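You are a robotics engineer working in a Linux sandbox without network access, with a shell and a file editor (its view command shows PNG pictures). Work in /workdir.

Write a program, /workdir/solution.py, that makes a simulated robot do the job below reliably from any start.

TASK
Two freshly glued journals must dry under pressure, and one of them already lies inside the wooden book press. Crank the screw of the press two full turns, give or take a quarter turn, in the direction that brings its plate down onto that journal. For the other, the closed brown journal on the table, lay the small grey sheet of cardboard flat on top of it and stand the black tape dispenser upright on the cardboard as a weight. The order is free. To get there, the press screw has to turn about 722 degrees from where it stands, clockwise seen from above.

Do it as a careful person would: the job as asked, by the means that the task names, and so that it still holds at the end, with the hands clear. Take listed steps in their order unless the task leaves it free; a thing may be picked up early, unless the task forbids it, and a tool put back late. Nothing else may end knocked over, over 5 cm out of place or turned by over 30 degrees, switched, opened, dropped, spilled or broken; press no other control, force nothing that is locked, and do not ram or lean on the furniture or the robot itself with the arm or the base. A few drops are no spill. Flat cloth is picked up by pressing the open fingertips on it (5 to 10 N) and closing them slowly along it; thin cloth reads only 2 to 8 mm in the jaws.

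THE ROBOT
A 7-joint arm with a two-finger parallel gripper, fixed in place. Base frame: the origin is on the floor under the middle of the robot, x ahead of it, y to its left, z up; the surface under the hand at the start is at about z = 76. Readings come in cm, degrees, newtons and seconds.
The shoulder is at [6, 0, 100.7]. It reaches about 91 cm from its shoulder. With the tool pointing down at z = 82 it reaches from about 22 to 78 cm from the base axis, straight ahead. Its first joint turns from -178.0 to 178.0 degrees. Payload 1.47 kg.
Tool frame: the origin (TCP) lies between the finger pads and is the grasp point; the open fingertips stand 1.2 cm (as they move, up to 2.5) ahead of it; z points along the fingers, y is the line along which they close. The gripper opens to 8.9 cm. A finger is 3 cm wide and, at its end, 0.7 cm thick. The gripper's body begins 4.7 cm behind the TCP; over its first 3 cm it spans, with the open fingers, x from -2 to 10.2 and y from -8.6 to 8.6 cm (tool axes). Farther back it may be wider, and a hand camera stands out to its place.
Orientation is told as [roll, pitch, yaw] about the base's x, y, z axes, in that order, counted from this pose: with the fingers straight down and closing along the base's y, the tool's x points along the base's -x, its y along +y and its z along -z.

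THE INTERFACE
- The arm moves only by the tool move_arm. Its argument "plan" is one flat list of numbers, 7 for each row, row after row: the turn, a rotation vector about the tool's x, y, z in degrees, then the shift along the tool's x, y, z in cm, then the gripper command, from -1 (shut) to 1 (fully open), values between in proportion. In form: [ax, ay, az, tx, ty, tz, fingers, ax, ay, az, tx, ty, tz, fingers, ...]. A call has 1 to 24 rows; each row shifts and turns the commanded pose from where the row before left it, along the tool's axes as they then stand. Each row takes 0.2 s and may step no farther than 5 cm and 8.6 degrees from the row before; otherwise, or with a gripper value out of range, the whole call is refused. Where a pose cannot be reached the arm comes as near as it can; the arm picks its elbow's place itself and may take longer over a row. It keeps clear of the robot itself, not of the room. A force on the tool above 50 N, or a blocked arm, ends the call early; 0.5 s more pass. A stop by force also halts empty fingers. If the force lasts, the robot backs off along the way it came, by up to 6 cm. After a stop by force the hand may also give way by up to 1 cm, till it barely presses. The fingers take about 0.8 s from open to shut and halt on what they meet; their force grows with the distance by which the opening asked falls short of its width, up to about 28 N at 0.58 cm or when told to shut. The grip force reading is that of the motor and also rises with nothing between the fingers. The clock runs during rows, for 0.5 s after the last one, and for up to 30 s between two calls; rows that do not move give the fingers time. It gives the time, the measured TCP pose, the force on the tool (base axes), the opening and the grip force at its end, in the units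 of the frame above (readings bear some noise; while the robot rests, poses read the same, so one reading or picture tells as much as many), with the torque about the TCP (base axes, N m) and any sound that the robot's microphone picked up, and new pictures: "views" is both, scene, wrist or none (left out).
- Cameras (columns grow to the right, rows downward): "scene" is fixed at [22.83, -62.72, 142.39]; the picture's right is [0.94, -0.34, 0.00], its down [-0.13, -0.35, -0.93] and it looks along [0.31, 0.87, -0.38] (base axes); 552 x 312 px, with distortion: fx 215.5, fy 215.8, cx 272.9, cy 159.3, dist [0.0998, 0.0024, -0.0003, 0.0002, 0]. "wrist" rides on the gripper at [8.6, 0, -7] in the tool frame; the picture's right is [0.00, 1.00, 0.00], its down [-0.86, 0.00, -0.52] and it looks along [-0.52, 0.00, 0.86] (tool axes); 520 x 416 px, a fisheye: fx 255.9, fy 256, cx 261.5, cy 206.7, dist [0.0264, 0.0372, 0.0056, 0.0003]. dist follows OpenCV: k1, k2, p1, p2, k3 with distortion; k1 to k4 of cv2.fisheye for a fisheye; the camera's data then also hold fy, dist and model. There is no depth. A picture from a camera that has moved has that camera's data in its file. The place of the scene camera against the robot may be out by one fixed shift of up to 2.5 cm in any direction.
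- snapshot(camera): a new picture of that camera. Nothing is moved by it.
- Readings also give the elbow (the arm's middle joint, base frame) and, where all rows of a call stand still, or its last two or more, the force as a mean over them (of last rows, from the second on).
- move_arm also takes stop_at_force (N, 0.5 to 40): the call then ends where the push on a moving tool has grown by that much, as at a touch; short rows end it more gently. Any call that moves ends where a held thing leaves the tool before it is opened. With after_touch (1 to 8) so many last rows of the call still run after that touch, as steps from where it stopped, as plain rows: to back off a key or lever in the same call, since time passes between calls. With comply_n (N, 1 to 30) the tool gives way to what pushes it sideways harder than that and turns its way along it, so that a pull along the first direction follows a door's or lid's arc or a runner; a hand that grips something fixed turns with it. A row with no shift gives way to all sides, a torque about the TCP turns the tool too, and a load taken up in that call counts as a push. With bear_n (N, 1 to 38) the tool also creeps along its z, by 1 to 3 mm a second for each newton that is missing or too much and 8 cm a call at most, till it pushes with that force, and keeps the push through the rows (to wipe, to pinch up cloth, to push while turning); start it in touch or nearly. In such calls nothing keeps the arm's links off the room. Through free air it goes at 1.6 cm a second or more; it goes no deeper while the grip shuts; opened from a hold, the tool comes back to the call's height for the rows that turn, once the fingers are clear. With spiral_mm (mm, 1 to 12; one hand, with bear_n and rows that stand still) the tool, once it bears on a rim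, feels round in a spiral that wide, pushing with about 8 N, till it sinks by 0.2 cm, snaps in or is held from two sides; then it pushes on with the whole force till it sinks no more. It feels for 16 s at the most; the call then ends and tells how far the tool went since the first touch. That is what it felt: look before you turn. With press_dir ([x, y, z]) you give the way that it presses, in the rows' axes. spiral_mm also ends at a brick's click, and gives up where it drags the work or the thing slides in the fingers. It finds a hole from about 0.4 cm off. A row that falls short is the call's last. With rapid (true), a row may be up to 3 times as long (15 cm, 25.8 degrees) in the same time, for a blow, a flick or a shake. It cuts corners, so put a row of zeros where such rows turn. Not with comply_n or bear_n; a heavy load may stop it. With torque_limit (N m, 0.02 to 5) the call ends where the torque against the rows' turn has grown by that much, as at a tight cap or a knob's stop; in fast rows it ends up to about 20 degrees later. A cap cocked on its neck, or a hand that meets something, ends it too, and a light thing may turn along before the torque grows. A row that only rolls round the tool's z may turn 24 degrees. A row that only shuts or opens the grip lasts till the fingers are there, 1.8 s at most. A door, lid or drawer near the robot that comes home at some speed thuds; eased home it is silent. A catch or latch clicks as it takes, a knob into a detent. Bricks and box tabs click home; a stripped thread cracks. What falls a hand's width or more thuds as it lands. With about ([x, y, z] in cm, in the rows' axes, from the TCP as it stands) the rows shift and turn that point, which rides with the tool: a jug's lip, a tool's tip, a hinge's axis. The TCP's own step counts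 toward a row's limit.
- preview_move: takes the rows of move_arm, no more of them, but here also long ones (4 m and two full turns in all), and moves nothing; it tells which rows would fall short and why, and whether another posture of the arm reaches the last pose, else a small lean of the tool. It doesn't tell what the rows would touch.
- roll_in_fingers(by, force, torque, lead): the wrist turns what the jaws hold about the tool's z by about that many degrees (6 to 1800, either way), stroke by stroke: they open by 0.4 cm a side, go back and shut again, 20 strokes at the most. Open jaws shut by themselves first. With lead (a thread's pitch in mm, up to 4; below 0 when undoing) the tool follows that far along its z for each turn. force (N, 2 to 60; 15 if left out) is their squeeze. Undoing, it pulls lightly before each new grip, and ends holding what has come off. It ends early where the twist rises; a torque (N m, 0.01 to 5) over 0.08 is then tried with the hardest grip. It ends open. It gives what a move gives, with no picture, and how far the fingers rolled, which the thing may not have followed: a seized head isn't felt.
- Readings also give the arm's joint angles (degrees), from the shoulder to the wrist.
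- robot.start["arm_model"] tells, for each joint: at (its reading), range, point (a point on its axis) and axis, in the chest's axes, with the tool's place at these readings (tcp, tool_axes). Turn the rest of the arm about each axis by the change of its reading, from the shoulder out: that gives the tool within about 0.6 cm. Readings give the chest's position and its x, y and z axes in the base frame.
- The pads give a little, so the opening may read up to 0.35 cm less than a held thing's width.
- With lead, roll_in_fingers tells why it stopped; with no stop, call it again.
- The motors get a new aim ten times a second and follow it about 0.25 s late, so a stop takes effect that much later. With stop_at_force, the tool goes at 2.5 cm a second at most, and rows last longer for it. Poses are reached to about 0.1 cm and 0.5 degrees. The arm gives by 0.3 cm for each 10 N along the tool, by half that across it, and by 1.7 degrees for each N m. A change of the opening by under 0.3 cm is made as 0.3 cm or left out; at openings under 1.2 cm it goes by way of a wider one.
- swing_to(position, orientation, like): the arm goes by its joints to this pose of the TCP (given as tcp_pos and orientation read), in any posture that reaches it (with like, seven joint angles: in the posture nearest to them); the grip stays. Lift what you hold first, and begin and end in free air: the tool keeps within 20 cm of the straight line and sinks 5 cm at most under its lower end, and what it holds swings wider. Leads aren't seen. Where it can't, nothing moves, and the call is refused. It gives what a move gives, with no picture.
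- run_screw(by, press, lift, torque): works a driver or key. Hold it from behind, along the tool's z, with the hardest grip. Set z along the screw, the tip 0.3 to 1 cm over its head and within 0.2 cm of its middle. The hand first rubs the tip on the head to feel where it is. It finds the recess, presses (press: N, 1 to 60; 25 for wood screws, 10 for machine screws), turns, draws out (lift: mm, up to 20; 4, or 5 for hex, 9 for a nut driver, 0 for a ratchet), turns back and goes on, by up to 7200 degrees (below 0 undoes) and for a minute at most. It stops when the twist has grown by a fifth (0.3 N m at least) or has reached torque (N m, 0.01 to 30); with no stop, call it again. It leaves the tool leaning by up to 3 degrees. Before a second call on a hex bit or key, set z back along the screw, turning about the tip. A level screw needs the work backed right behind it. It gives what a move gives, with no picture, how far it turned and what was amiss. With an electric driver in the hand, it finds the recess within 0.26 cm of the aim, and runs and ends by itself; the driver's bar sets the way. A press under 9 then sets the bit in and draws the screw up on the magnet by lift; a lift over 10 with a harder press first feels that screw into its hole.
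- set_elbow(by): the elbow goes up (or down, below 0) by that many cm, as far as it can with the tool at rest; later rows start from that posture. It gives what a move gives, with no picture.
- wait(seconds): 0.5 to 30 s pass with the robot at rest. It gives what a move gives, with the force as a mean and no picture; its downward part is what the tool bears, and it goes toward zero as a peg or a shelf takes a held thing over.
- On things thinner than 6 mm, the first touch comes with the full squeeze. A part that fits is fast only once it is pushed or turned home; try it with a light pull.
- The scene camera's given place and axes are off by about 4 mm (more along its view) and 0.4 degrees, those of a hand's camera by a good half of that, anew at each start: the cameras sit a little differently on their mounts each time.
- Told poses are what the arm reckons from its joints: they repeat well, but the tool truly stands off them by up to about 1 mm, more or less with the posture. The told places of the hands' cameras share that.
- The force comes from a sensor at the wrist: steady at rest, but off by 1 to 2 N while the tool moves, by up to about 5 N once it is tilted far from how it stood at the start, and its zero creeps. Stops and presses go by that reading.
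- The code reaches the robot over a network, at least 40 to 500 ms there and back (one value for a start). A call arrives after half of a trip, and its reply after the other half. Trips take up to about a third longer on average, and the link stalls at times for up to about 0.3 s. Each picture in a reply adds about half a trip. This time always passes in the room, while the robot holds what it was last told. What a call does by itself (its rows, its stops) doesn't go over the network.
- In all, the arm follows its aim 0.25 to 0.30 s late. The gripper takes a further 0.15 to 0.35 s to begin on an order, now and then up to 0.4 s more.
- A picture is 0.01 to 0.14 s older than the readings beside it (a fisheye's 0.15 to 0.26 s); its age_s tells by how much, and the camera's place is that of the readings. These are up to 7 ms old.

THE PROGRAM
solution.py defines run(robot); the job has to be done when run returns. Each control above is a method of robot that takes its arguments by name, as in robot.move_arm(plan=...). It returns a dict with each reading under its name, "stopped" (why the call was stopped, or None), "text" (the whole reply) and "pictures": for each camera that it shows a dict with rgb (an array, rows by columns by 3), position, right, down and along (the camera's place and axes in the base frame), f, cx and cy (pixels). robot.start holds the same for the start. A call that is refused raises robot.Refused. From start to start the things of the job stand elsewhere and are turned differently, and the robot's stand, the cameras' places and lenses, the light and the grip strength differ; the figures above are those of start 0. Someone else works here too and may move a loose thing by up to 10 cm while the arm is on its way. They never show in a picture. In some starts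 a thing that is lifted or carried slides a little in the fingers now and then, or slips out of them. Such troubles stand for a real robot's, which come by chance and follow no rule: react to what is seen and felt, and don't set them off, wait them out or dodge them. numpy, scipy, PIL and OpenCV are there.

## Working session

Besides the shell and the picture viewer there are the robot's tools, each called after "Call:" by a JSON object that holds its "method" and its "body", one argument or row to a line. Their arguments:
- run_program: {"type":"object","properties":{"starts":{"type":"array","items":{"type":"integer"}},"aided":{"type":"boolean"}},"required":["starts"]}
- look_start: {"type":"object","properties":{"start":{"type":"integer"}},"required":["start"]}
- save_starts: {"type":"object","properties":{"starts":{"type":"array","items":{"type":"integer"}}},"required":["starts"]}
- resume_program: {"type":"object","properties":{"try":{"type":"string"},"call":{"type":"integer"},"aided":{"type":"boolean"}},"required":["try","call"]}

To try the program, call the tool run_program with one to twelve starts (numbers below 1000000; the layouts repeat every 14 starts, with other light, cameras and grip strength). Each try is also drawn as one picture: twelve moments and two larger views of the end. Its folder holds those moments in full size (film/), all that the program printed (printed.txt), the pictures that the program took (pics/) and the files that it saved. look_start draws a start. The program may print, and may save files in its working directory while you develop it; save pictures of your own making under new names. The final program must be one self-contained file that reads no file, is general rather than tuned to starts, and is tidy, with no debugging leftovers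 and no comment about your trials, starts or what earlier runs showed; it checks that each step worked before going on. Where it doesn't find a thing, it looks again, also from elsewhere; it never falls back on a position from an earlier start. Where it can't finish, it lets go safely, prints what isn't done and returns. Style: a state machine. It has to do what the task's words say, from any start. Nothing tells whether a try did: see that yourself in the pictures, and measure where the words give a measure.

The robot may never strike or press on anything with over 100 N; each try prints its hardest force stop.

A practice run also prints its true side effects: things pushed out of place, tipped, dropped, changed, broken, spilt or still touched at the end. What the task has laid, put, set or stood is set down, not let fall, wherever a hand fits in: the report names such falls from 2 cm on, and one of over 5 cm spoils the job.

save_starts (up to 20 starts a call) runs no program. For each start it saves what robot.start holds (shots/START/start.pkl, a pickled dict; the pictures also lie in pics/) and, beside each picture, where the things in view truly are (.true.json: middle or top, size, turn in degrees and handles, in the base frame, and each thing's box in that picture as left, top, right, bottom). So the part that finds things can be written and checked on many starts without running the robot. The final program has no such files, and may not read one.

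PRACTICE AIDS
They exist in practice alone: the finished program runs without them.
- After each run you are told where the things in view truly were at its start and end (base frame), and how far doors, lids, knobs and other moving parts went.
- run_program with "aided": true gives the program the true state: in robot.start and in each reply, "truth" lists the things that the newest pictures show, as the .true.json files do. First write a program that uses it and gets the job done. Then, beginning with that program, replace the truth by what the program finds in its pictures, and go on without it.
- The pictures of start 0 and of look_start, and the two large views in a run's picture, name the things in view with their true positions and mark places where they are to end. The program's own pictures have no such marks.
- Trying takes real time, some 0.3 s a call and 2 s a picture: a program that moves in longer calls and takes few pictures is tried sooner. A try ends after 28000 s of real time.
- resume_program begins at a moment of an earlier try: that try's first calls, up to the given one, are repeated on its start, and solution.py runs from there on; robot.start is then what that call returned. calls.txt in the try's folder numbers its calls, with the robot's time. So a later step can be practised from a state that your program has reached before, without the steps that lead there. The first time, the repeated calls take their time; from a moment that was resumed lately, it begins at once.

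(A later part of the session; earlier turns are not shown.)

```bash
cd /workdir && cat src/1_vision.py
```

```text
"""Put two freshly glued journals under pressure.

The press is cranked down two turns by its handle. The cardboard is slid part
way over the desk's edge, taken by its faces and laid on the brown journal, and
the tape dispenser is stood on it. Things are found with the wrist camera.

Units are cm, degrees and newtons; places are in the robot's base frame.
"""

from collections import Counter, namedtuple
from enum import Enum, auto
from itertools import product

import cv2
import numpy as np
from scipy import ndimage, stats
from scipy.spatial.transform import Rotation

# ---------------------------------------------------------------- dimensions

DESK_Z = 76.0
CARD_SIZE = np.array([14.8, 10.5])
CARD_THICKNESS = 0.22
JOURNAL_SIZE = np.array([21.6, 15.0])
JOURNAL_HEIGHT = 2.22
DISPENSER_SIZE = np.array([15.0, 5.8])
PRESS_SIZE = np.array([36.0, 26.0])
BEAM_SIZE = np.array([34.4, 5.2])
BEAM_HEIGHT = 18.1
CRANK_RADIUS = 10.0
CRANK_TRAVEL = (19.5, 27.0)         # heights of the crank's bar over the desk
SCREW_PITCH = 0.8

JAWS_OPEN = 8.9
CAMERA_MOUNT = np.array([8.6, 0.0, -7.0])
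SHOULDER = np.array([6.0, 0.0, 100.7])

UP = np.array([0.0, 0.0, 1.0])


class Trouble(Exception):
    """A step did not work."""


# ------------------------------------------------------------------ geometry

def unit(angle):
    """The level unit vector at this angle from the base's x."""
    return np.array([np.cos(np.radians(angle)), np.sin(np.radians(angle)), 0.0])


def angle_of(vector):
    return float(np.degrees(np.arctan2(vector[1], vector[0])))


def wrap(angle, period=360.0):
    """The angle's smallest equivalent, given that it repeats with period."""
    return (angle + period / 2) % period - period / 2


def at_height(point, z):
    return np.array([point[0], point[1], z])


def level_distance(a, b):
    return float(np.hypot(a[0] - b[0], a[1] - b[1]))


def lattice(*axes):
    """All combinations of the axes' values, one to a row."""
    return np.stack(np.meshgrid(*axes, indexing="ij"), -1).reshape(-1, len(axes))


def span(half, step):
    """Evenly spaced values from -half to half, with zero among them."""
    count = int(np.ceil(half / step))
    return np.linspace(-half, half, 2 * count + 1)


def mirrored(values):
    """The values and their negatives."""
    return np.concatenate([np.negative(values), values])


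def patch(size, z=0.0, step=1.0):
    """Points that fill a level rectangle."""
    return lattice(span(size[0] / 2, step), span(size[1] / 2, step), [z])


def outline(size, z=0.0):
    """Points along the sides of a level rectangle."""
    a, b = size[0] / 2, size[1] / 2
    return np.vstack([lattice(span(a, 1.0), [-b, b], [z]),
                      lattice([-a, a], span(b, 1.0), [z])])


def ring(x, radius, z):
    """Points on a level circle about (x, 0, z)."""
    return np.array([[x, 0.0, z] + radius * unit(a) for a in range(0, 360, 30)])


def placed(points, poses):
    """A thing's points at each of the poses (x, y, z, yaw)."""
    poses = np.atleast_2d(poses)
    yaw = np.radians(poses[:, 3:])
    cos, sin = np.cos(yaw), np.sin(yaw)
    x, y, z = points.T
    turned = np.stack([cos * x - sin * y, sin * x + cos * y, np.zeros_like(yaw) + z], -1)
    return turned + poses[:, None, :3]


def fingertip_lead(opening):
    """How far the fingertips stand ahead of the TCP; they swing on a linkage."""
    return float(np.interp(opening, [0.0, 3.0, 5.0, 7.0, JAWS_OPEN], [2.5, 2.42, 2.2, 1.8, 1.26]))


class Place(namedtuple("Place", "point yaw quality")):
    """Where a thing was seen; yaw is the direction of its length."""

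    def local(self, points):
        """Level coordinates of points along and across the thing."""
        offset = np.asarray(points) - self.point
        return np.stack([offset @ unit(self.yaw), offset @ unit(self.yaw + 90)], -1)

    def gap(self, size, points):
        """How far points lie outside the thing's footprint (negative inside)."""
        return np.max(np.abs(self.local(points)) - size / 2, axis=-1)

    def spread(self, points):
        """Points of the thing in the base frame."""
        return placed(points, [*self.point, self.yaw])[0]


# -------------------------------------------------------------------- vision

# A tone is (log red/green, log green/blue, log green) less that of the desk's
# wood, which takes out the colour and the strength of the light.
Colour = namedtuple("Colour", "tone spread")
WOOD = Colour((0.0, 0.0, 0.0), (0.28, 0.36, 1.0))
CARD_GREY = Colour((-0.60, -0.63, 0.87), (0.18, 0.22, 0.54))
SHADED_GREY = Colour((-0.59, -0.62, 0.62), (0.18, 0.25, 1.0))
ANY_GREY = Colour((-0.60, -0.64, 0.30), (0.17, 0.24, 1.8))
JOURNAL_BROWN = Colour((-0.31, -0.54, 0.10), (0.13, 0.15, 0.58))
IRON_GREEN = Colour((-0.73, -0.66, 0.10), (0.09, 0.14, 0.75))
STEEL = Colour((-0.58, -0.63, 0.70), (0.09, 0.13, 0.70))
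HANDLE_BROWN = Colour((-0.24, -0.44, -0.30), (0.16, 0.15, 0.65))
TAPE_YELLOW = Colour((-0.59, -0.42, 0.90), (0.10, 0.16, 0.65))
PLASTIC_BLACK = Colour((-0.60, -0.70, -0.25), (0.18, 0.16, 1.0))

# A part of a model is a set of points that show a colour (weight above zero)
# or must not show it (below zero). The first part covers the thing's middle.
# A model looks the same after a turn by period; fits below quality don't count.
Part = namedtuple("Part", "points colour weight")
Model = namedtuple("Model", "parts period quality")


def slab_model(size, colour, quality):
    """A rectangle of one colour, with its origin in the middle of its top."""
    margins = (0.2, 0.5, 1.0)
    return Model([Part(patch(size - 3.0, step=1.5), colour, 0.2),
                  Part(np.vstack([outline(size - 2 * m) for m in margins]), colour, 0.4),
                  Part(np.vstack([outline(size + 2 * m) for m in margins]), colour, -0.4)],
                 period=180, quality=quality)


def beam_model():
    """The press's green beam with a bolt at each end; the screw is at its origin."""
    length, width = BEAM_SIZE / 2
    along = mirrored(np.arange(4.5, 14.0))
    bolts = np.vstack([ring(x, r, 0.4) for x in mirrored([15.6]) for r in (0.5, 0.95)])
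    shoulders = lattice(mirrored([13.4, 13.9]), span(1.0, 0.5), [0.0])
    corners = lattice(mirrored([length - 0.2, length - 0.6]), mirrored([1.6, 2.1]), [0.0])
    beyond = lattice(mirrored([length + 0.3, length + 0.8, length + 1.5]), span(2.0, 1.0), [0.0])
    return Model([Part(lattice(along, mirrored([1.0, width - 0.6, width - 0.25]), [0.0]), IRON_GREEN, 0.3),
                  Part(lattice(along, mirrored([width + 0.25, width + 0.7]), [0.0]), IRON_GREEN, -0.25),
                  Part(np.vstack([shoulders, corners]), IRON_GREEN, 0.2),
                  Part(np.vstack([bolts, beyond]), IRON_GREEN, -0.25)],
                 period=180, quality=0.5)


def dispenser_model():
    """The upright dispenser: origin in the middle of its foot, the roll toward x."""
    def on_walls(xs, ys):
        points = lattice(xs, ys, [0.0])
        points[:, 2] = np.interp(points[:, 0], [-6.3, -4.0, -2.0, 0.0, 2.6, 7.3], [5.6, 3.8, 3.3, 3.7, 4.6, 2.2])
        return points

    def on_tape(xs, ys):
        points = lattice(xs, ys, [0.0])
        points[:, 2] = np.interp(points[:, 0], [-6.6, 2.6, 3.6, 4.6], [5.8, 7.2, 7.0, 6.5])
        return points

    tape, walls = np.arange(-6.2, 4.7, 0.45), span(7.0, 0.5)
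    return Model([Part(on_tape(tape, [-0.65, 0.0, 0.65]), TAPE_YELLOW, 0.3),
                  Part(on_tape(tape, mirrored([1.3])), TAPE_YELLOW, -0.1),
                  Part(on_walls(walls, mirrored([1.8, 2.4])), PLASTIC_BLACK, 0.2),
                  Part(on_walls(walls, mirrored([3.2, 3.7])), PLASTIC_BLACK, -0.12),
                  Part(on_walls(mirrored([6.6, 7.1]), mirrored([1.4, 1.8, 2.2])), PLASTIC_BLACK, 0.15),
                  Part(on_walls(mirrored([7.8, 8.3]), span(2.4, 0.4)), PLASTIC_BLACK, -0.13)],
                 period=360, quality=0.38)


def crank_model():
    """The crank, with its origin in the hub and its handle on the x axis."""
    along = mirrored(np.arange(2.5, 7.6, 0.5))
    bar = lattice(along, [-0.4, 0.0, 0.4], [0.0])
    handle = [ring(CRANK_RADIUS, r, z) for r, z in ((0.7, 1), (0.8, 3.5), (1.0, 5.7), (0.5, 7))]
    return Model([Part(np.vstack([bar, ring(0, 1.1, 1.0)]), STEEL, 0.25),
                  Part(lattice(along, mirrored([1.0]), [0.0]), STEEL, -0.15),
                  Part(np.vstack(handle), HANDLE_BROWN, 0.3),
                  Part(ring(CRANK_RADIUS, 1.6, 5.7), HANDLE_BROWN, -0.1),
                  Part(ring(-9.8, 1.0, 0.0), IRON_GREEN, 0.12),
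                  Part(ring(-9.8, 1.8, 0.0), IRON_GREEN, -0.08)],
                 period=360, quality=0.45)


CARD = slab_model(CARD_SIZE, CARD_GREY, 0.64)
SHADED_CARD = slab_model(CARD_SIZE, SHADED_GREY, 0.52)      # as it looks close under the hand
COVERED_CARD = slab_model(CARD_SIZE, ANY_GREY, 0.48)        # as it looks round the dispenser
JOURNAL = slab_model(JOURNAL_SIZE, JOURNAL_BROWN, 0.55)
BEAM = beam_model()
DISPENSER = dispenser_model()
CRANK = crank_model()

NEARBY, ANYWHERE = 12.0, 45.0       # how far from its centre a search reaches


def hand_boxes(opening):
    """Boxes, in the tool's frame, round what the wrist camera sees of the hand."""
    inner, tip = opening / 2 - 0.3, fingertip_lead(opening) + 0.25
    boxes = [lattice([-3.0, 3.3], span(6.0, 2.0), [-5.0])]
    for side in (-1, 1):
        for thickness, setback in ((1.5, 0.0), (2.0, 1.5), (2.9, 4.0), (4.6, 5.5)):
            boxes.append(lattice([-1.7, 1.7], [side * inner, side * (inner + thickness)], [-6.0, tip - setback]))
    return boxes


def raw_tones(rgb):
    """The picture's tones, and the median tone of the wood in it or None."""
    logs = np.log(cv2.GaussianBlur(rgb.astype(np.float32), (0, 0), 0.7) + 8.0)
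    red, green, blue = cv2.split(logs)
    tones = np.dstack([red - green, green - blue, green])
    wooden = (tones[..., 0] > 0.5) & (tones[..., 1] > 0.45)
    return tones, np.median(tones[wooden], axis=0) if wooden.mean() > 0.02 else None


class View:
    """One picture of the wrist camera, which can be asked about points in space."""

    def __init__(self, picture, tcp, axes, opening, wood=None):
        self.camera = picture
        tones, wood_here = raw_tones(picture["rgb"])
        self.wood = wood_here if wood is None else wood
        if self.wood is None:
            raise Trouble("the desk is not in view")
        exposure = (self.wood if wood_here is None else wood_here)[2]
        self.tones = tones - np.float32([self.wood[0], self.wood[1], exposure])
        self._likeness = {}
        self.clear = np.zeros(tones.shape[:2], np.float32)
        cv2.circle(self.clear, (int(picture["cx"]), int(picture["cy"])), int(1.15 * picture["f"]), 1.0, -1)
        for box in hand_boxes(opening):
            self.hide(tcp + box @ axes.T)

    def pixels(self, points):
        """Columns and rows of points in the fisheye picture."""
        camera = self.camera
        offset = points - np.asarray(camera["position"])
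        x, y, z = (offset @ np.asarray(camera[axis]) for axis in ("right", "down", "along"))
        radius = np.hypot(x, y) + 1e-9
        theta = np.minimum(np.arctan2(radius, z), 1.4)
        scale = theta * np.polyval([*camera["dist"][3::-1], 1.0], theta ** 2) / radius
        return camera["cx"] + camera["f"] * x * scale, camera["cy"] + camera["fy"] * y * scale

    def hide(self, points):
        """Leave out the part of the picture that a body with these corners covers."""
        corners = np.int32(np.column_stack(self.pixels(points)))
        cv2.fillConvexPoly(self.clear, cv2.convexHull(corners), 0.0)

    def sample(self, points, colour):
        """For each point, how like the colour it looks and whether it is in view."""
        if colour not in self._likeness:
            deviation = (self.tones - np.float32(colour.tone)) / np.float32(colour.spread)
            self._likeness[colour] = 1.0 / (1.0 + np.sum(deviation ** 2, axis=-1) ** 3)
        columns, rows = self.pixels(points)
        return (ndimage.map_coordinates(self._likeness[colour], [rows, columns], order=1),
                ndimage.map_coordinates(self.clear, [rows, columns], order=0))

    def share(self, points, colour):
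        """The share of the points in view that show the colour."""
        like, seen = self.sample(points, colour)
        return float(np.sum(like * seen) / max(np.sum(seen), 1.0))


def agreement(views, model, poses, stride=1):
    """How well the model fits at each pose (-1 to 1), and how much of it is in view."""
    score, in_view = np.zeros(len(poses)), np.zeros(len(poses))
    for part in model.parts:
        points = placed(part.points[::stride], poses)
        for view in views:
            like, seen = view.sample(points, part.colour)
            score += part.weight * np.mean((2 * like - 1) * seen, axis=1)
            in_view += abs(part.weight) * np.mean(seen, axis=1)
    return score / len(views), in_view / len(views)


def refine(views, model, pose, steps):
    """Climb to the best fit near pose; returns its score and its Place."""
    moves = lattice(*[[0.0, -step, step] if step else [0.0] for step in steps])
    for scale in (1.0, 0.5, 0.25, 0.12):
        for _ in range(8):
            poses = pose + scale * moves
            score, in_view = agreement(views, model, poses)
            best = int(np.argmax(score))
            pose = poses[best]
            if best == 0:
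                break
    return score[best], Place(pose[:3], float(pose[3]), score[best] / max(in_view[best], 0.7))


def find(view, model, z, centre, reach):
    """The model's best Place at height z within reach of centre, or None.

    A wide search tries only the spots near the colour of the thing's middle.
    """
    spots = lattice(span(reach, 1.0), span(reach, 1.0), [0.0]) + at_height(centre, z)
    core = model.parts[0]
    if reach > NEARBY:
        like, seen = view.sample(spots + UP * core.points[:, 2].mean(), core.colour)
        coloured = (like * seen > 0.5).reshape(len(span(reach, 1.0)), -1)
        half_width = int(np.ceil(core.points[:, 1].max()))
        spots = spots[ndimage.binary_dilation(coloured, iterations=half_width + 2).ravel()]
    if len(spots) == 0:
        return None
    yaw_step = np.degrees(1.2 / np.abs(core.points[:, 0]).max())
    poses = [np.column_stack([spots, np.full(len(spots), yaw)]) for yaw in np.arange(0, model.period, yaw_step)]
    scores = np.concatenate([agreement([view], model, batch, stride=5)[0] for batch in poses])
    poses = np.vstack(poses)
    fits = []
    for _ in range(4):
        pose = poses[np.argmax(scores)]
        fits.append(refine([view], model, pose, (0.6, 0.6, 0.0, 5.0)))
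        alike = np.linalg.norm(poses[:, :2] - pose[:2], axis=1) < 4.0
        scores[alike & (np.abs(wrap(poses[:, 3] - pose[3], model.period)) < 40)] = -1.0
    fits = [fit for fit in fits if fit[1].quality >= model.quality]
    return max(fits, key=lambda fit: fit[0])[1] if fits else None


def find_crank(views, pivot):
    """The crank's Place on the screw at pivot (yaw points to the handle), or None."""
    heights = DESK_Z + np.arange(*CRANK_TRAVEL, 0.5)
    poses = lattice([pivot[0]], [pivot[1]], heights, np.arange(0.0, 360.0, 3.0))
    best = poses[np.argmax(agreement(views, CRANK, poses)[0])]
    crank = refine(views, CRANK, best, (0.0, 0.0, 0.4, 2.0))[1]
    return crank if crank.quality >= CRANK.quality else None


def find_desk_edge(view, ys):
    """The desk's near edge as the line x = a + b y, looked for at ys, or None."""
    step, window = 0.1, 25
    xs = np.arange(8.0, 45.0, step)
    like, seen = view.sample(lattice(xs, ys, [DESK_Z - 0.8]).reshape(len(xs), len(ys), 3), WOOD)
    taper = np.linspace(0.3, 1.0, window)
    kernel = np.concatenate([-taper, [0.0], taper[::-1]]) / (2 * taper.sum())
    rise = ndimage.correlate1d((2 * like - 1) * seen, kernel, axis=0, mode="nearest")
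    sharp = rise.max(axis=0) > 0.7
    if sharp.sum() < 10:
        return None
    edge_x, edge_y = xs[rise.argmax(axis=0)][sharp], ys[sharp]
    slope, offset = stats.siegelslopes(edge_x, edge_y)
    straight = np.abs(edge_x - offset - slope * edge_y) < 0.4
    return (offset, slope) if straight.mean() > 0.6 else None
```

```bash
cd /workdir && cat src/2_arm.py; cat dev/build.sh
```

```text
# ----------------------------------------------------------------------- arm

TOOL_AT_ZERO = np.diag([-1.0, 1.0, -1.0])


def tool_axes(x, z):
    return np.column_stack([x, np.cross(z, x), z])


def from_above(heading, lean=0.0):
    """Tool axes with the camera toward heading and the fingers down, leaning that way."""
    cos, sin = np.cos(np.radians(lean)), np.sin(np.radians(lean))
    return tool_axes(cos * unit(heading) + sin * UP, sin * unit(heading) - cos * UP)


def from_side(heading, dip=0.0):
    """Tool axes with one finger over the other, pointing along heading and dip degrees down."""
    cos, sin = np.cos(np.radians(dip)), np.sin(np.radians(dip))
    return tool_axes(unit(heading + 90), cos * unit(heading) - sin * UP)


def outward(point):
    """The direction from the shoulder to a point."""
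    return angle_of(np.asarray(point)[:2] - SHOULDER[:2])


class Arm:
    """Moves the tool between poses of the base frame and keeps the latest readings."""

    def __init__(self, robot):
        self.robot = robot
        self.reading = robot.start
        self.jaws = JAWS_OPEN       # the opening last asked for
        self.held = None            # the width of the thing that was taken up
        self.wood = None            # the desk's tone in the wrist camera

    @property
    def position(self):
        return np.array(self.reading["tcp_pos"], float)

    @property
    def axes(self):
        return Rotation.from_euler("xyz", self.reading["orientation"], degrees=True).as_matrix() @ TOOL_AT_ZERO

    @property
    def opening(self):
        return self.reading["opening"]

    @property
    def holding(self):
        return self.held is not None and self.opening > 0.6 * self.held

    @property
    def twisted(self):
        """Whether the upper arm has rolled so far that the elbow would swing out sideways."""
        return abs(self.reading["joint angles"][2]) > 50

    def _run(self, rows, jaws=None, **options):
        """Run rows of turn and shift, with a new opening if given; False if stopped."""
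        if jaws is not None:
            self.jaws = jaws
        command = np.clip(2 * self.jaws / JAWS_OPEN - 1, -1, 1)
        for first in range(0, len(rows), 24):
            plan = [float(value) for row in rows[first:first + 24] for value in (*row, command)]
            self.reading = self.robot.move_arm(plan=plan, **options)
            if self.reading["stopped"]:
                return False
        return True

    def follow(self, poses, step=4.0, turn=7.5, **options):
        """Go through (position, axes) poses in straight lines; False if stopped."""
        position, axes = self.position, self.axes
        rows = []
        for goal, goal_axes in poses:
            shift = goal - position
            rotation = Rotation.from_matrix(axes.T @ goal_axes).as_rotvec(degrees=True)
            count = int(max(np.linalg.norm(shift) / step, np.linalg.norm(rotation) / turn)) + 1
            for _ in range(count):
                rows.append([*(rotation / count), *(axes.T @ shift / count)])
                axes = axes @ Rotation.from_rotvec(rotation / count, degrees=True).as_matrix()
            position = goal
        return self._run(rows, **options)

    def travel(self, poses, **options):
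        """Go through the poses and make sure that the last one is reached."""
        if not self.follow(poses, **options):
            raise Trouble(self.reading["stopped"])
        if np.linalg.norm(self.position - poses[-1][0]) > 1.5:
            raise Trouble("the arm fell short of its aim")

    def move(self, position, axes=None, **options):
        self.travel([(position, self.axes if axes is None else axes)], **options)

    def feel(self, position, force, step=0.2, axes=None):
        """Go slowly toward position; True if something was touched on the way."""
        return not self.follow([(position, self.axes if axes is None else axes)], step, stop_at_force=force)

    def swing(self, position, axes, posture=None):
        """Go by the joints to a pose in free air, by default with the elbow up."""
        if posture is None:
            posture = [outward(position), -10, 0, 95, 0, 90, wrap(outward(position) - angle_of(axes[:, 0]))]
        orientation = Rotation.from_matrix(axes @ TOOL_AT_ZERO.T).as_euler("xyz", degrees=True)
        self.reading = self.robot.swing_to(position=[float(value) for value in position],
                                           orientation=orientation.tolist(),
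                                           like=[float(angle) for angle in posture])
        if self.reading["stopped"]:
            raise Trouble(self.reading["stopped"])

    def hold(self, rows=1, **options):
        return self._run([[0.0] * 6] * rows, **options)

    def grip(self, opening):
        """Drive the jaws toward an opening and return the one they reach."""
        self.hold(2, jaws=opening)
        return self.opening

    def take(self, thinnest, thickest):
        """Shut the jaws; True if they hold something of such a width."""
        width = self.grip(0.0)
        self.held = width if thinnest < width < thickest else None
        return self.holding

    def release(self, opening):
        self.held = None
        self.grip(opening)

    def load(self):
        """The force and the torque on the resting tool."""
        self.hold(2)
        return np.array(self.reading["contact_force"]), np.array(self.reading["ft_torque"])

    def look(self):
        """A View taken once the arm is at rest, since pictures lag the readings."""
        self.hold(views="wrist")
        view = View(self.reading["pictures"]["wrist"], self.position, self.axes, self.opening, self.wood)
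        self.wood = view.wood
        return view

    def look_down(self, eye, lean=15.0):
        """Bring the camera to eye and look at what lies under it."""
        axes = from_above(outward(eye), lean)
        self.move(eye - axes @ CAMERA_MOUNT, axes)
        return self.look()

    def rise(self, z):
        if self.position[2] < z - 0.5:
            self.move(at_height(self.position, z), step=3.0)
#!/bin/bash
cd /workdir; cat src/1_vision.py src/2_arm.py src/3_job.py > solution.py
for x in "$@"; do cat dev/$x.py >> solution.py; done
python3 -m py_compile solution.py
```

```bash
cd /workdir && sed -n 340,420p src/3_job.py; python3 dev/ev.py '017*' | head -80
```

```text
        for place in guesses():
            for _ in range(3):
                if place is None:
                    break
                guess, view = place, self.look_over(place.point)
                place = sight(view, guess.point)
                if place is not None and level_distance(place.point, guess.point) < 4.0:
                    return place, view
        raise Trouble(f"the {name} is not to be seen")

    # The press

    def read_crank(self):
        """State: see where the crank stands and how far it has gone."""
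        arm = self.arm
        self.unwind()
        for spot in PRESS_SPOTS:
            arm.move(spot, from_above(outward(spot), 30))
            slanted = arm.look()
            press = find(slanted, BEAM, DESK_Z + BEAM_HEIGHT, spot, ANYWHERE)
            if press is None:
                continue
            overhead = arm.look_down(at_height(press.point, DESK_Z + 51.0), lean=35)
            press = find(overhead, BEAM, DESK_Z + BEAM_HEIGHT, press.point, 3.0)
            crank = press and find_crank([slanted, overhead], press.point)
            if crank is not None:
                break
        else:
            raise Trouble("the crank of the press is not to be seen")
        if self.crank is not None:
            self.turned += wrap(self.crank.yaw - crank.yaw)
        self.press, self.crank = press, crank
        self.pressed = abs(self.turned - TURN_GOAL) < TURN_TOLERANCE
        if self.turned <= TURN_GOAL - TURN_TOLERANCE:
            return State.TURN_CRANK
        arm.move(*REST)
        return State.INSPECT_STACK

    def turn_crank(self):
        """State: lead the handle round, loosely held, till the turns are full or the plate bears.

        Over each half turn the hand swings by half of the crank's angle, so that
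        a pad always pushes the handle; then it swings back about the handle.
        """
        arm, hub, first = self.arm, self.crank.point, self.crank.yaw
        last = first - (TURN_GOAL - self.turned)

        def pose(angle, middle):
            height = 5.0 - SCREW_PITCH * (first - angle) / 360
            return (hub + CRANK_RADIUS * unit(angle) + height * UP,
                    from_above(outward(hub) + (angle - middle) / 2, 55))

        angle, free = first, True
        while free and angle > last + 3:
            middle = angle - 15 - wrap(angle - 15 - outward(hub), 180)
            position, axes = pose(angle, middle)
            arm.grip(6.0)
            if angle == first:
                arm.move(position + 8.0 * UP, axes)
                if arm.feel(position, force=6.0, step=0.5):
                    raise Trouble("the fingers met something over the handle")
            arm.move(position, axes)
            if not 1.6 < arm.grip(1.3) < 3.0:
                raise Trouble("the handle is not between the fingers")
            arm.grip(2.8)
            end = max(middle - 90, last)
            while free and angle > end + 3:
                angles = np.linspace(angle, end, int((angle - end) / 7.6) + 2)[1:]
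                arm.follow([pose(a, middle) for a in angles], stop_at_force=SNUG_FORCE)
                gained = angle - middle - wrap(angle_of(arm.position - hub) - middle)
                angle, free = angle - gained, gained > 4 or angle - gained <= end + 3
                self.turned += gained
                self.crank = self.crank._replace(yaw=angle)
        arm.grip(7.0)
        arm.rise(DESK_Z + 42.0)
        arm.grip(JAWS_OPEN)
        return State.READ_CRANK

    # The brown journal

    def inspect_stack(self):
017_start29 I ap sl tk lay REC I ap sl tk lay I td sd REC I td sd I F
     139 set_dispenser/carry/grip tcp[44.8,-2.4,83.0] D [44.8,-2.1,83.6]->([44.9,-2.9,81.4],92.0,15,76.0)
     154 take_dispenser/take/grip tcp[45.1,-3.9,80.6] D [44.9,-2.9,81.4]->([45.1,-2.9,81.4],92.0,15,76.0)
     155 take_dispenser/move tcp[45.2,-3.9,81.5] D [45.1,-2.9,81.4]->([45.2,-2.9,82.4],92.0,14,77.0)
     156 take_dispenser/load tcp[45.2,-3.8,81.5] D [45.2,-2.9,82.4]->([45.2,-2.8,82.4],92.0,14,77.0)
017_start31 I ap sl tk lay REC I ap PULL I ap sl tk lay I td sd REC I td sd I F
     74 recover/withdraw/feel tcp[34.6,27.4,82.5] C [38.3,20.3,82.9]->([38.7,19.6,80.1],29.0,13,78.2)
     75 recover/withdraw/feel tcp[34.6,27.4,79.2] C [38.7,19.6,80.1]->([38.8,19.4,78.4],29.0,0,78.2)
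     156 set_dispenser/carry/grip tcp[38.2,-2.6,82.9] D [38.1,-2.5,83.6]->([37.4,-2.4,81.4],5.0,15,76.0)
     174 take_dispenser/take/grip tcp[40.2,-2.1,81.6] D [37.4,-2.4,81.4]->([37.4,-2.3,81.4],6.0,15,76.0)
     175 take_dispenser/move tcp[40.2,-2.0,82.6] D [37.4,-2.3,81.4]->([37.4,-2.2,82.3],5.0,17,76.7)
     176 take_dispenser/load tcp[40.2,-2.0,82.6] D [37.4,-2.2,82.3]->([37.3,-2.2,82.3],5.0,17,76.7)
     177 set_dispenser/carry tcp[45.9,8.3,83.9] D [37.3,-2.2,82.3]->([46.3,5.4,83.7],96.0,15,78.2)
     178 set_dispenser/journal_has_moved/look tcp[45.9,8.3,83.9] D [46.3,5.4,83.7]->([46.3,5.4,83.6],96.0,15,78.2)
     179 set_dispenser/feel tcp[46.0,8.3,83.4] D [46.3,5.4,83.6]->([46.4,5.5,83.4],95.0,13,78.2)
     180 set_dispenser tcp[46.0,8.4,83.3] D [46.4,5.5,83.4]->([46.4,5.6,83.3],95.0,12,78.2)
017_start33 I ap sl ap sl tk lay REC I ap PULL I ap PULL I ap sl tk lay I td sd REC I td sd I F
     50 slide_card/press_card/feel tcp[56.0,39.1,80.4] C [55.9,39.2,76.1]->([52.9,34.1,76.1],-70.0,0,76.0)
     51 slide_card/press_card/feel tcp[56.0,39.1,77.5] C [52.9,34.1,76.1]->([51.1,31.0,76.1],-69.0,0,76.0)
     177 set_dispenser/carry/grip tcp[36.9,-6.9,83.0] D [36.9,-7.1,83.5]->([37.1,-7.6,80.7],-86.0,9,76.0)
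     192 take_dispenser/take/grip tcp[37.0,-7.6,80.0] D [37.1,-7.6,80.7]->([37.0,-7.6,80.7],-86.0,9,76.0)
     193 take_dispenser/move tcp[37.0,-7.6,81.0] D [37.0,-7.6,80.7]->([37.0,-7.5,81.7],-86.0,9,77.0)
017_start35 I ap sl tk lay REC I ap CEN I td sd REC I td sd I F
     109 set_dispenser/carry/grip tcp[30.4,-1.9,83.0] D [30.5,-2.2,83.5]->([30.7,-3.4,81.7],85.0,17,76.0)
     127 take_dispenser/move tcp[30.7,-3.9,81.9] D [30.7,-3.4,81.7]->([30.8,-3.4,82.7],85.0,17,77.1)
     128 take_dispenser/load tcp[30.7,-3.9,81.8] D [30.8,-3.4,82.7]->([30.7,-3.4,82.7],85.0,17,77.0)
017_start36 I ap sl tk lay REC I ap CEN I td sd REC I td REC I td sd I F
     110 set_dispenser/carry/grip tcp[35.9,15.5,82.8] D [35.8,14.9,83.5]->([35.8,14.5,82.1],88.0,5,77.8)
     128 take_dispenser/move tcp[35.7,10.8,81.6] D [35.8,14.5,82.1]->([35.8,14.6,83.0],88.0,5,78.7)
     130 recover/withdraw/feel tcp[35.7,10.9,80.6] D [35.8,14.6,83.0]->([35.8,14.6,82.1],88.0,6,77.8)
017_start37 I ap sl tk lay REC I ap CEN I td sd REC I td sd I F
     109 set_dispenser/carry/grip tcp[43.1,-8.9,83.0] D [43.0,-9.1,83.5]->([43.3,-10.0,81.5],-85.0,15,76.0)
     126 take_dispenser/take/grip tcp[43.2,-10.2,80.8] D [43.3,-10.0,81.5]->([43.2,-10.1,81.5],-86.0,15,76.0)
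     127 take_dispenser/move tcp[43.1,-10.1,81.7] D [43.2,-10.1,81.5]->([43.0,-10.0,82.4],-86.0,15,76.9)
     128 take_dispenser/load tcp[43.2,-10.2,81.8] D [43.0,-10.0,82.4]->([43.1,-10.0,82.4],-86.0,15,76.9)
017_start38 I ap sl tk lay REC I ap PULL I ap sl tk lay I td sd REC I td sd I F
     88 pull_card_off/press_card/feel tcp[25.0,31.9,81.5] C [25.1,30.5,77.6]->([29.3,34.3,76.1],115.0,0,76.0)
     150 set_dispenser/carry/grip tcp[32.2,10.2,83.0] D [32.2,10.4,83.6]->([32.1,9.6,81.7],84.0,17,76.0)
     166 take_dispenser/move tcp[31.9,8.5,82.0] D [32.1,9.6,81.7]->([32.0,9.6,82.6],83.0,17,77.0)
     167 take_dispenser/load tcp[31.8,8.5,82.0] D [32.0,9.6,82.6]->([31.9,9.6,82.6],83.0,17,76.9)
017_start39 I ap sl tk lay REC I ap PULL I ap sl tk lay I td sd REC I td sd I F
     105 slide_card/press_card/feel tcp[39.8,16.5,77.5] C [39.6,16.7,77.1]->([39.6,16.8,76.1],-90.0,0,76.0)
     153 set_dispenser/carry/grip tcp[38.5,-5.6,83.1] D [38.4,-5.7,83.7]->([38.7,-6.4,81.2],-86.0,13,76.0)
     168 take_dispenser/take/grip tcp[38.7,-6.3,80.7] D [38.7,-6.4,81.2]->([38.6,-6.4,81.2],-86.0,13,76.0)
     169 take_dispenser/move tcp[38.6,-6.4,81.6] D [38.6,-6.4,81.2]->([38.5,-6.4,82.2],-86.0,13,77.0)
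     170 take_dispenser/load tcp[38.6,-6.4,81.6] D [38.5,-6.4,82.2]->([38.5,-6.4,82.1],-86.0,13,76.9)
```

```bash
cd /workdir && dev/build.sh && python3 -m pyflakes solution.py 2>&1 | head
```

```text
python3.13: No module named pyflakes
```

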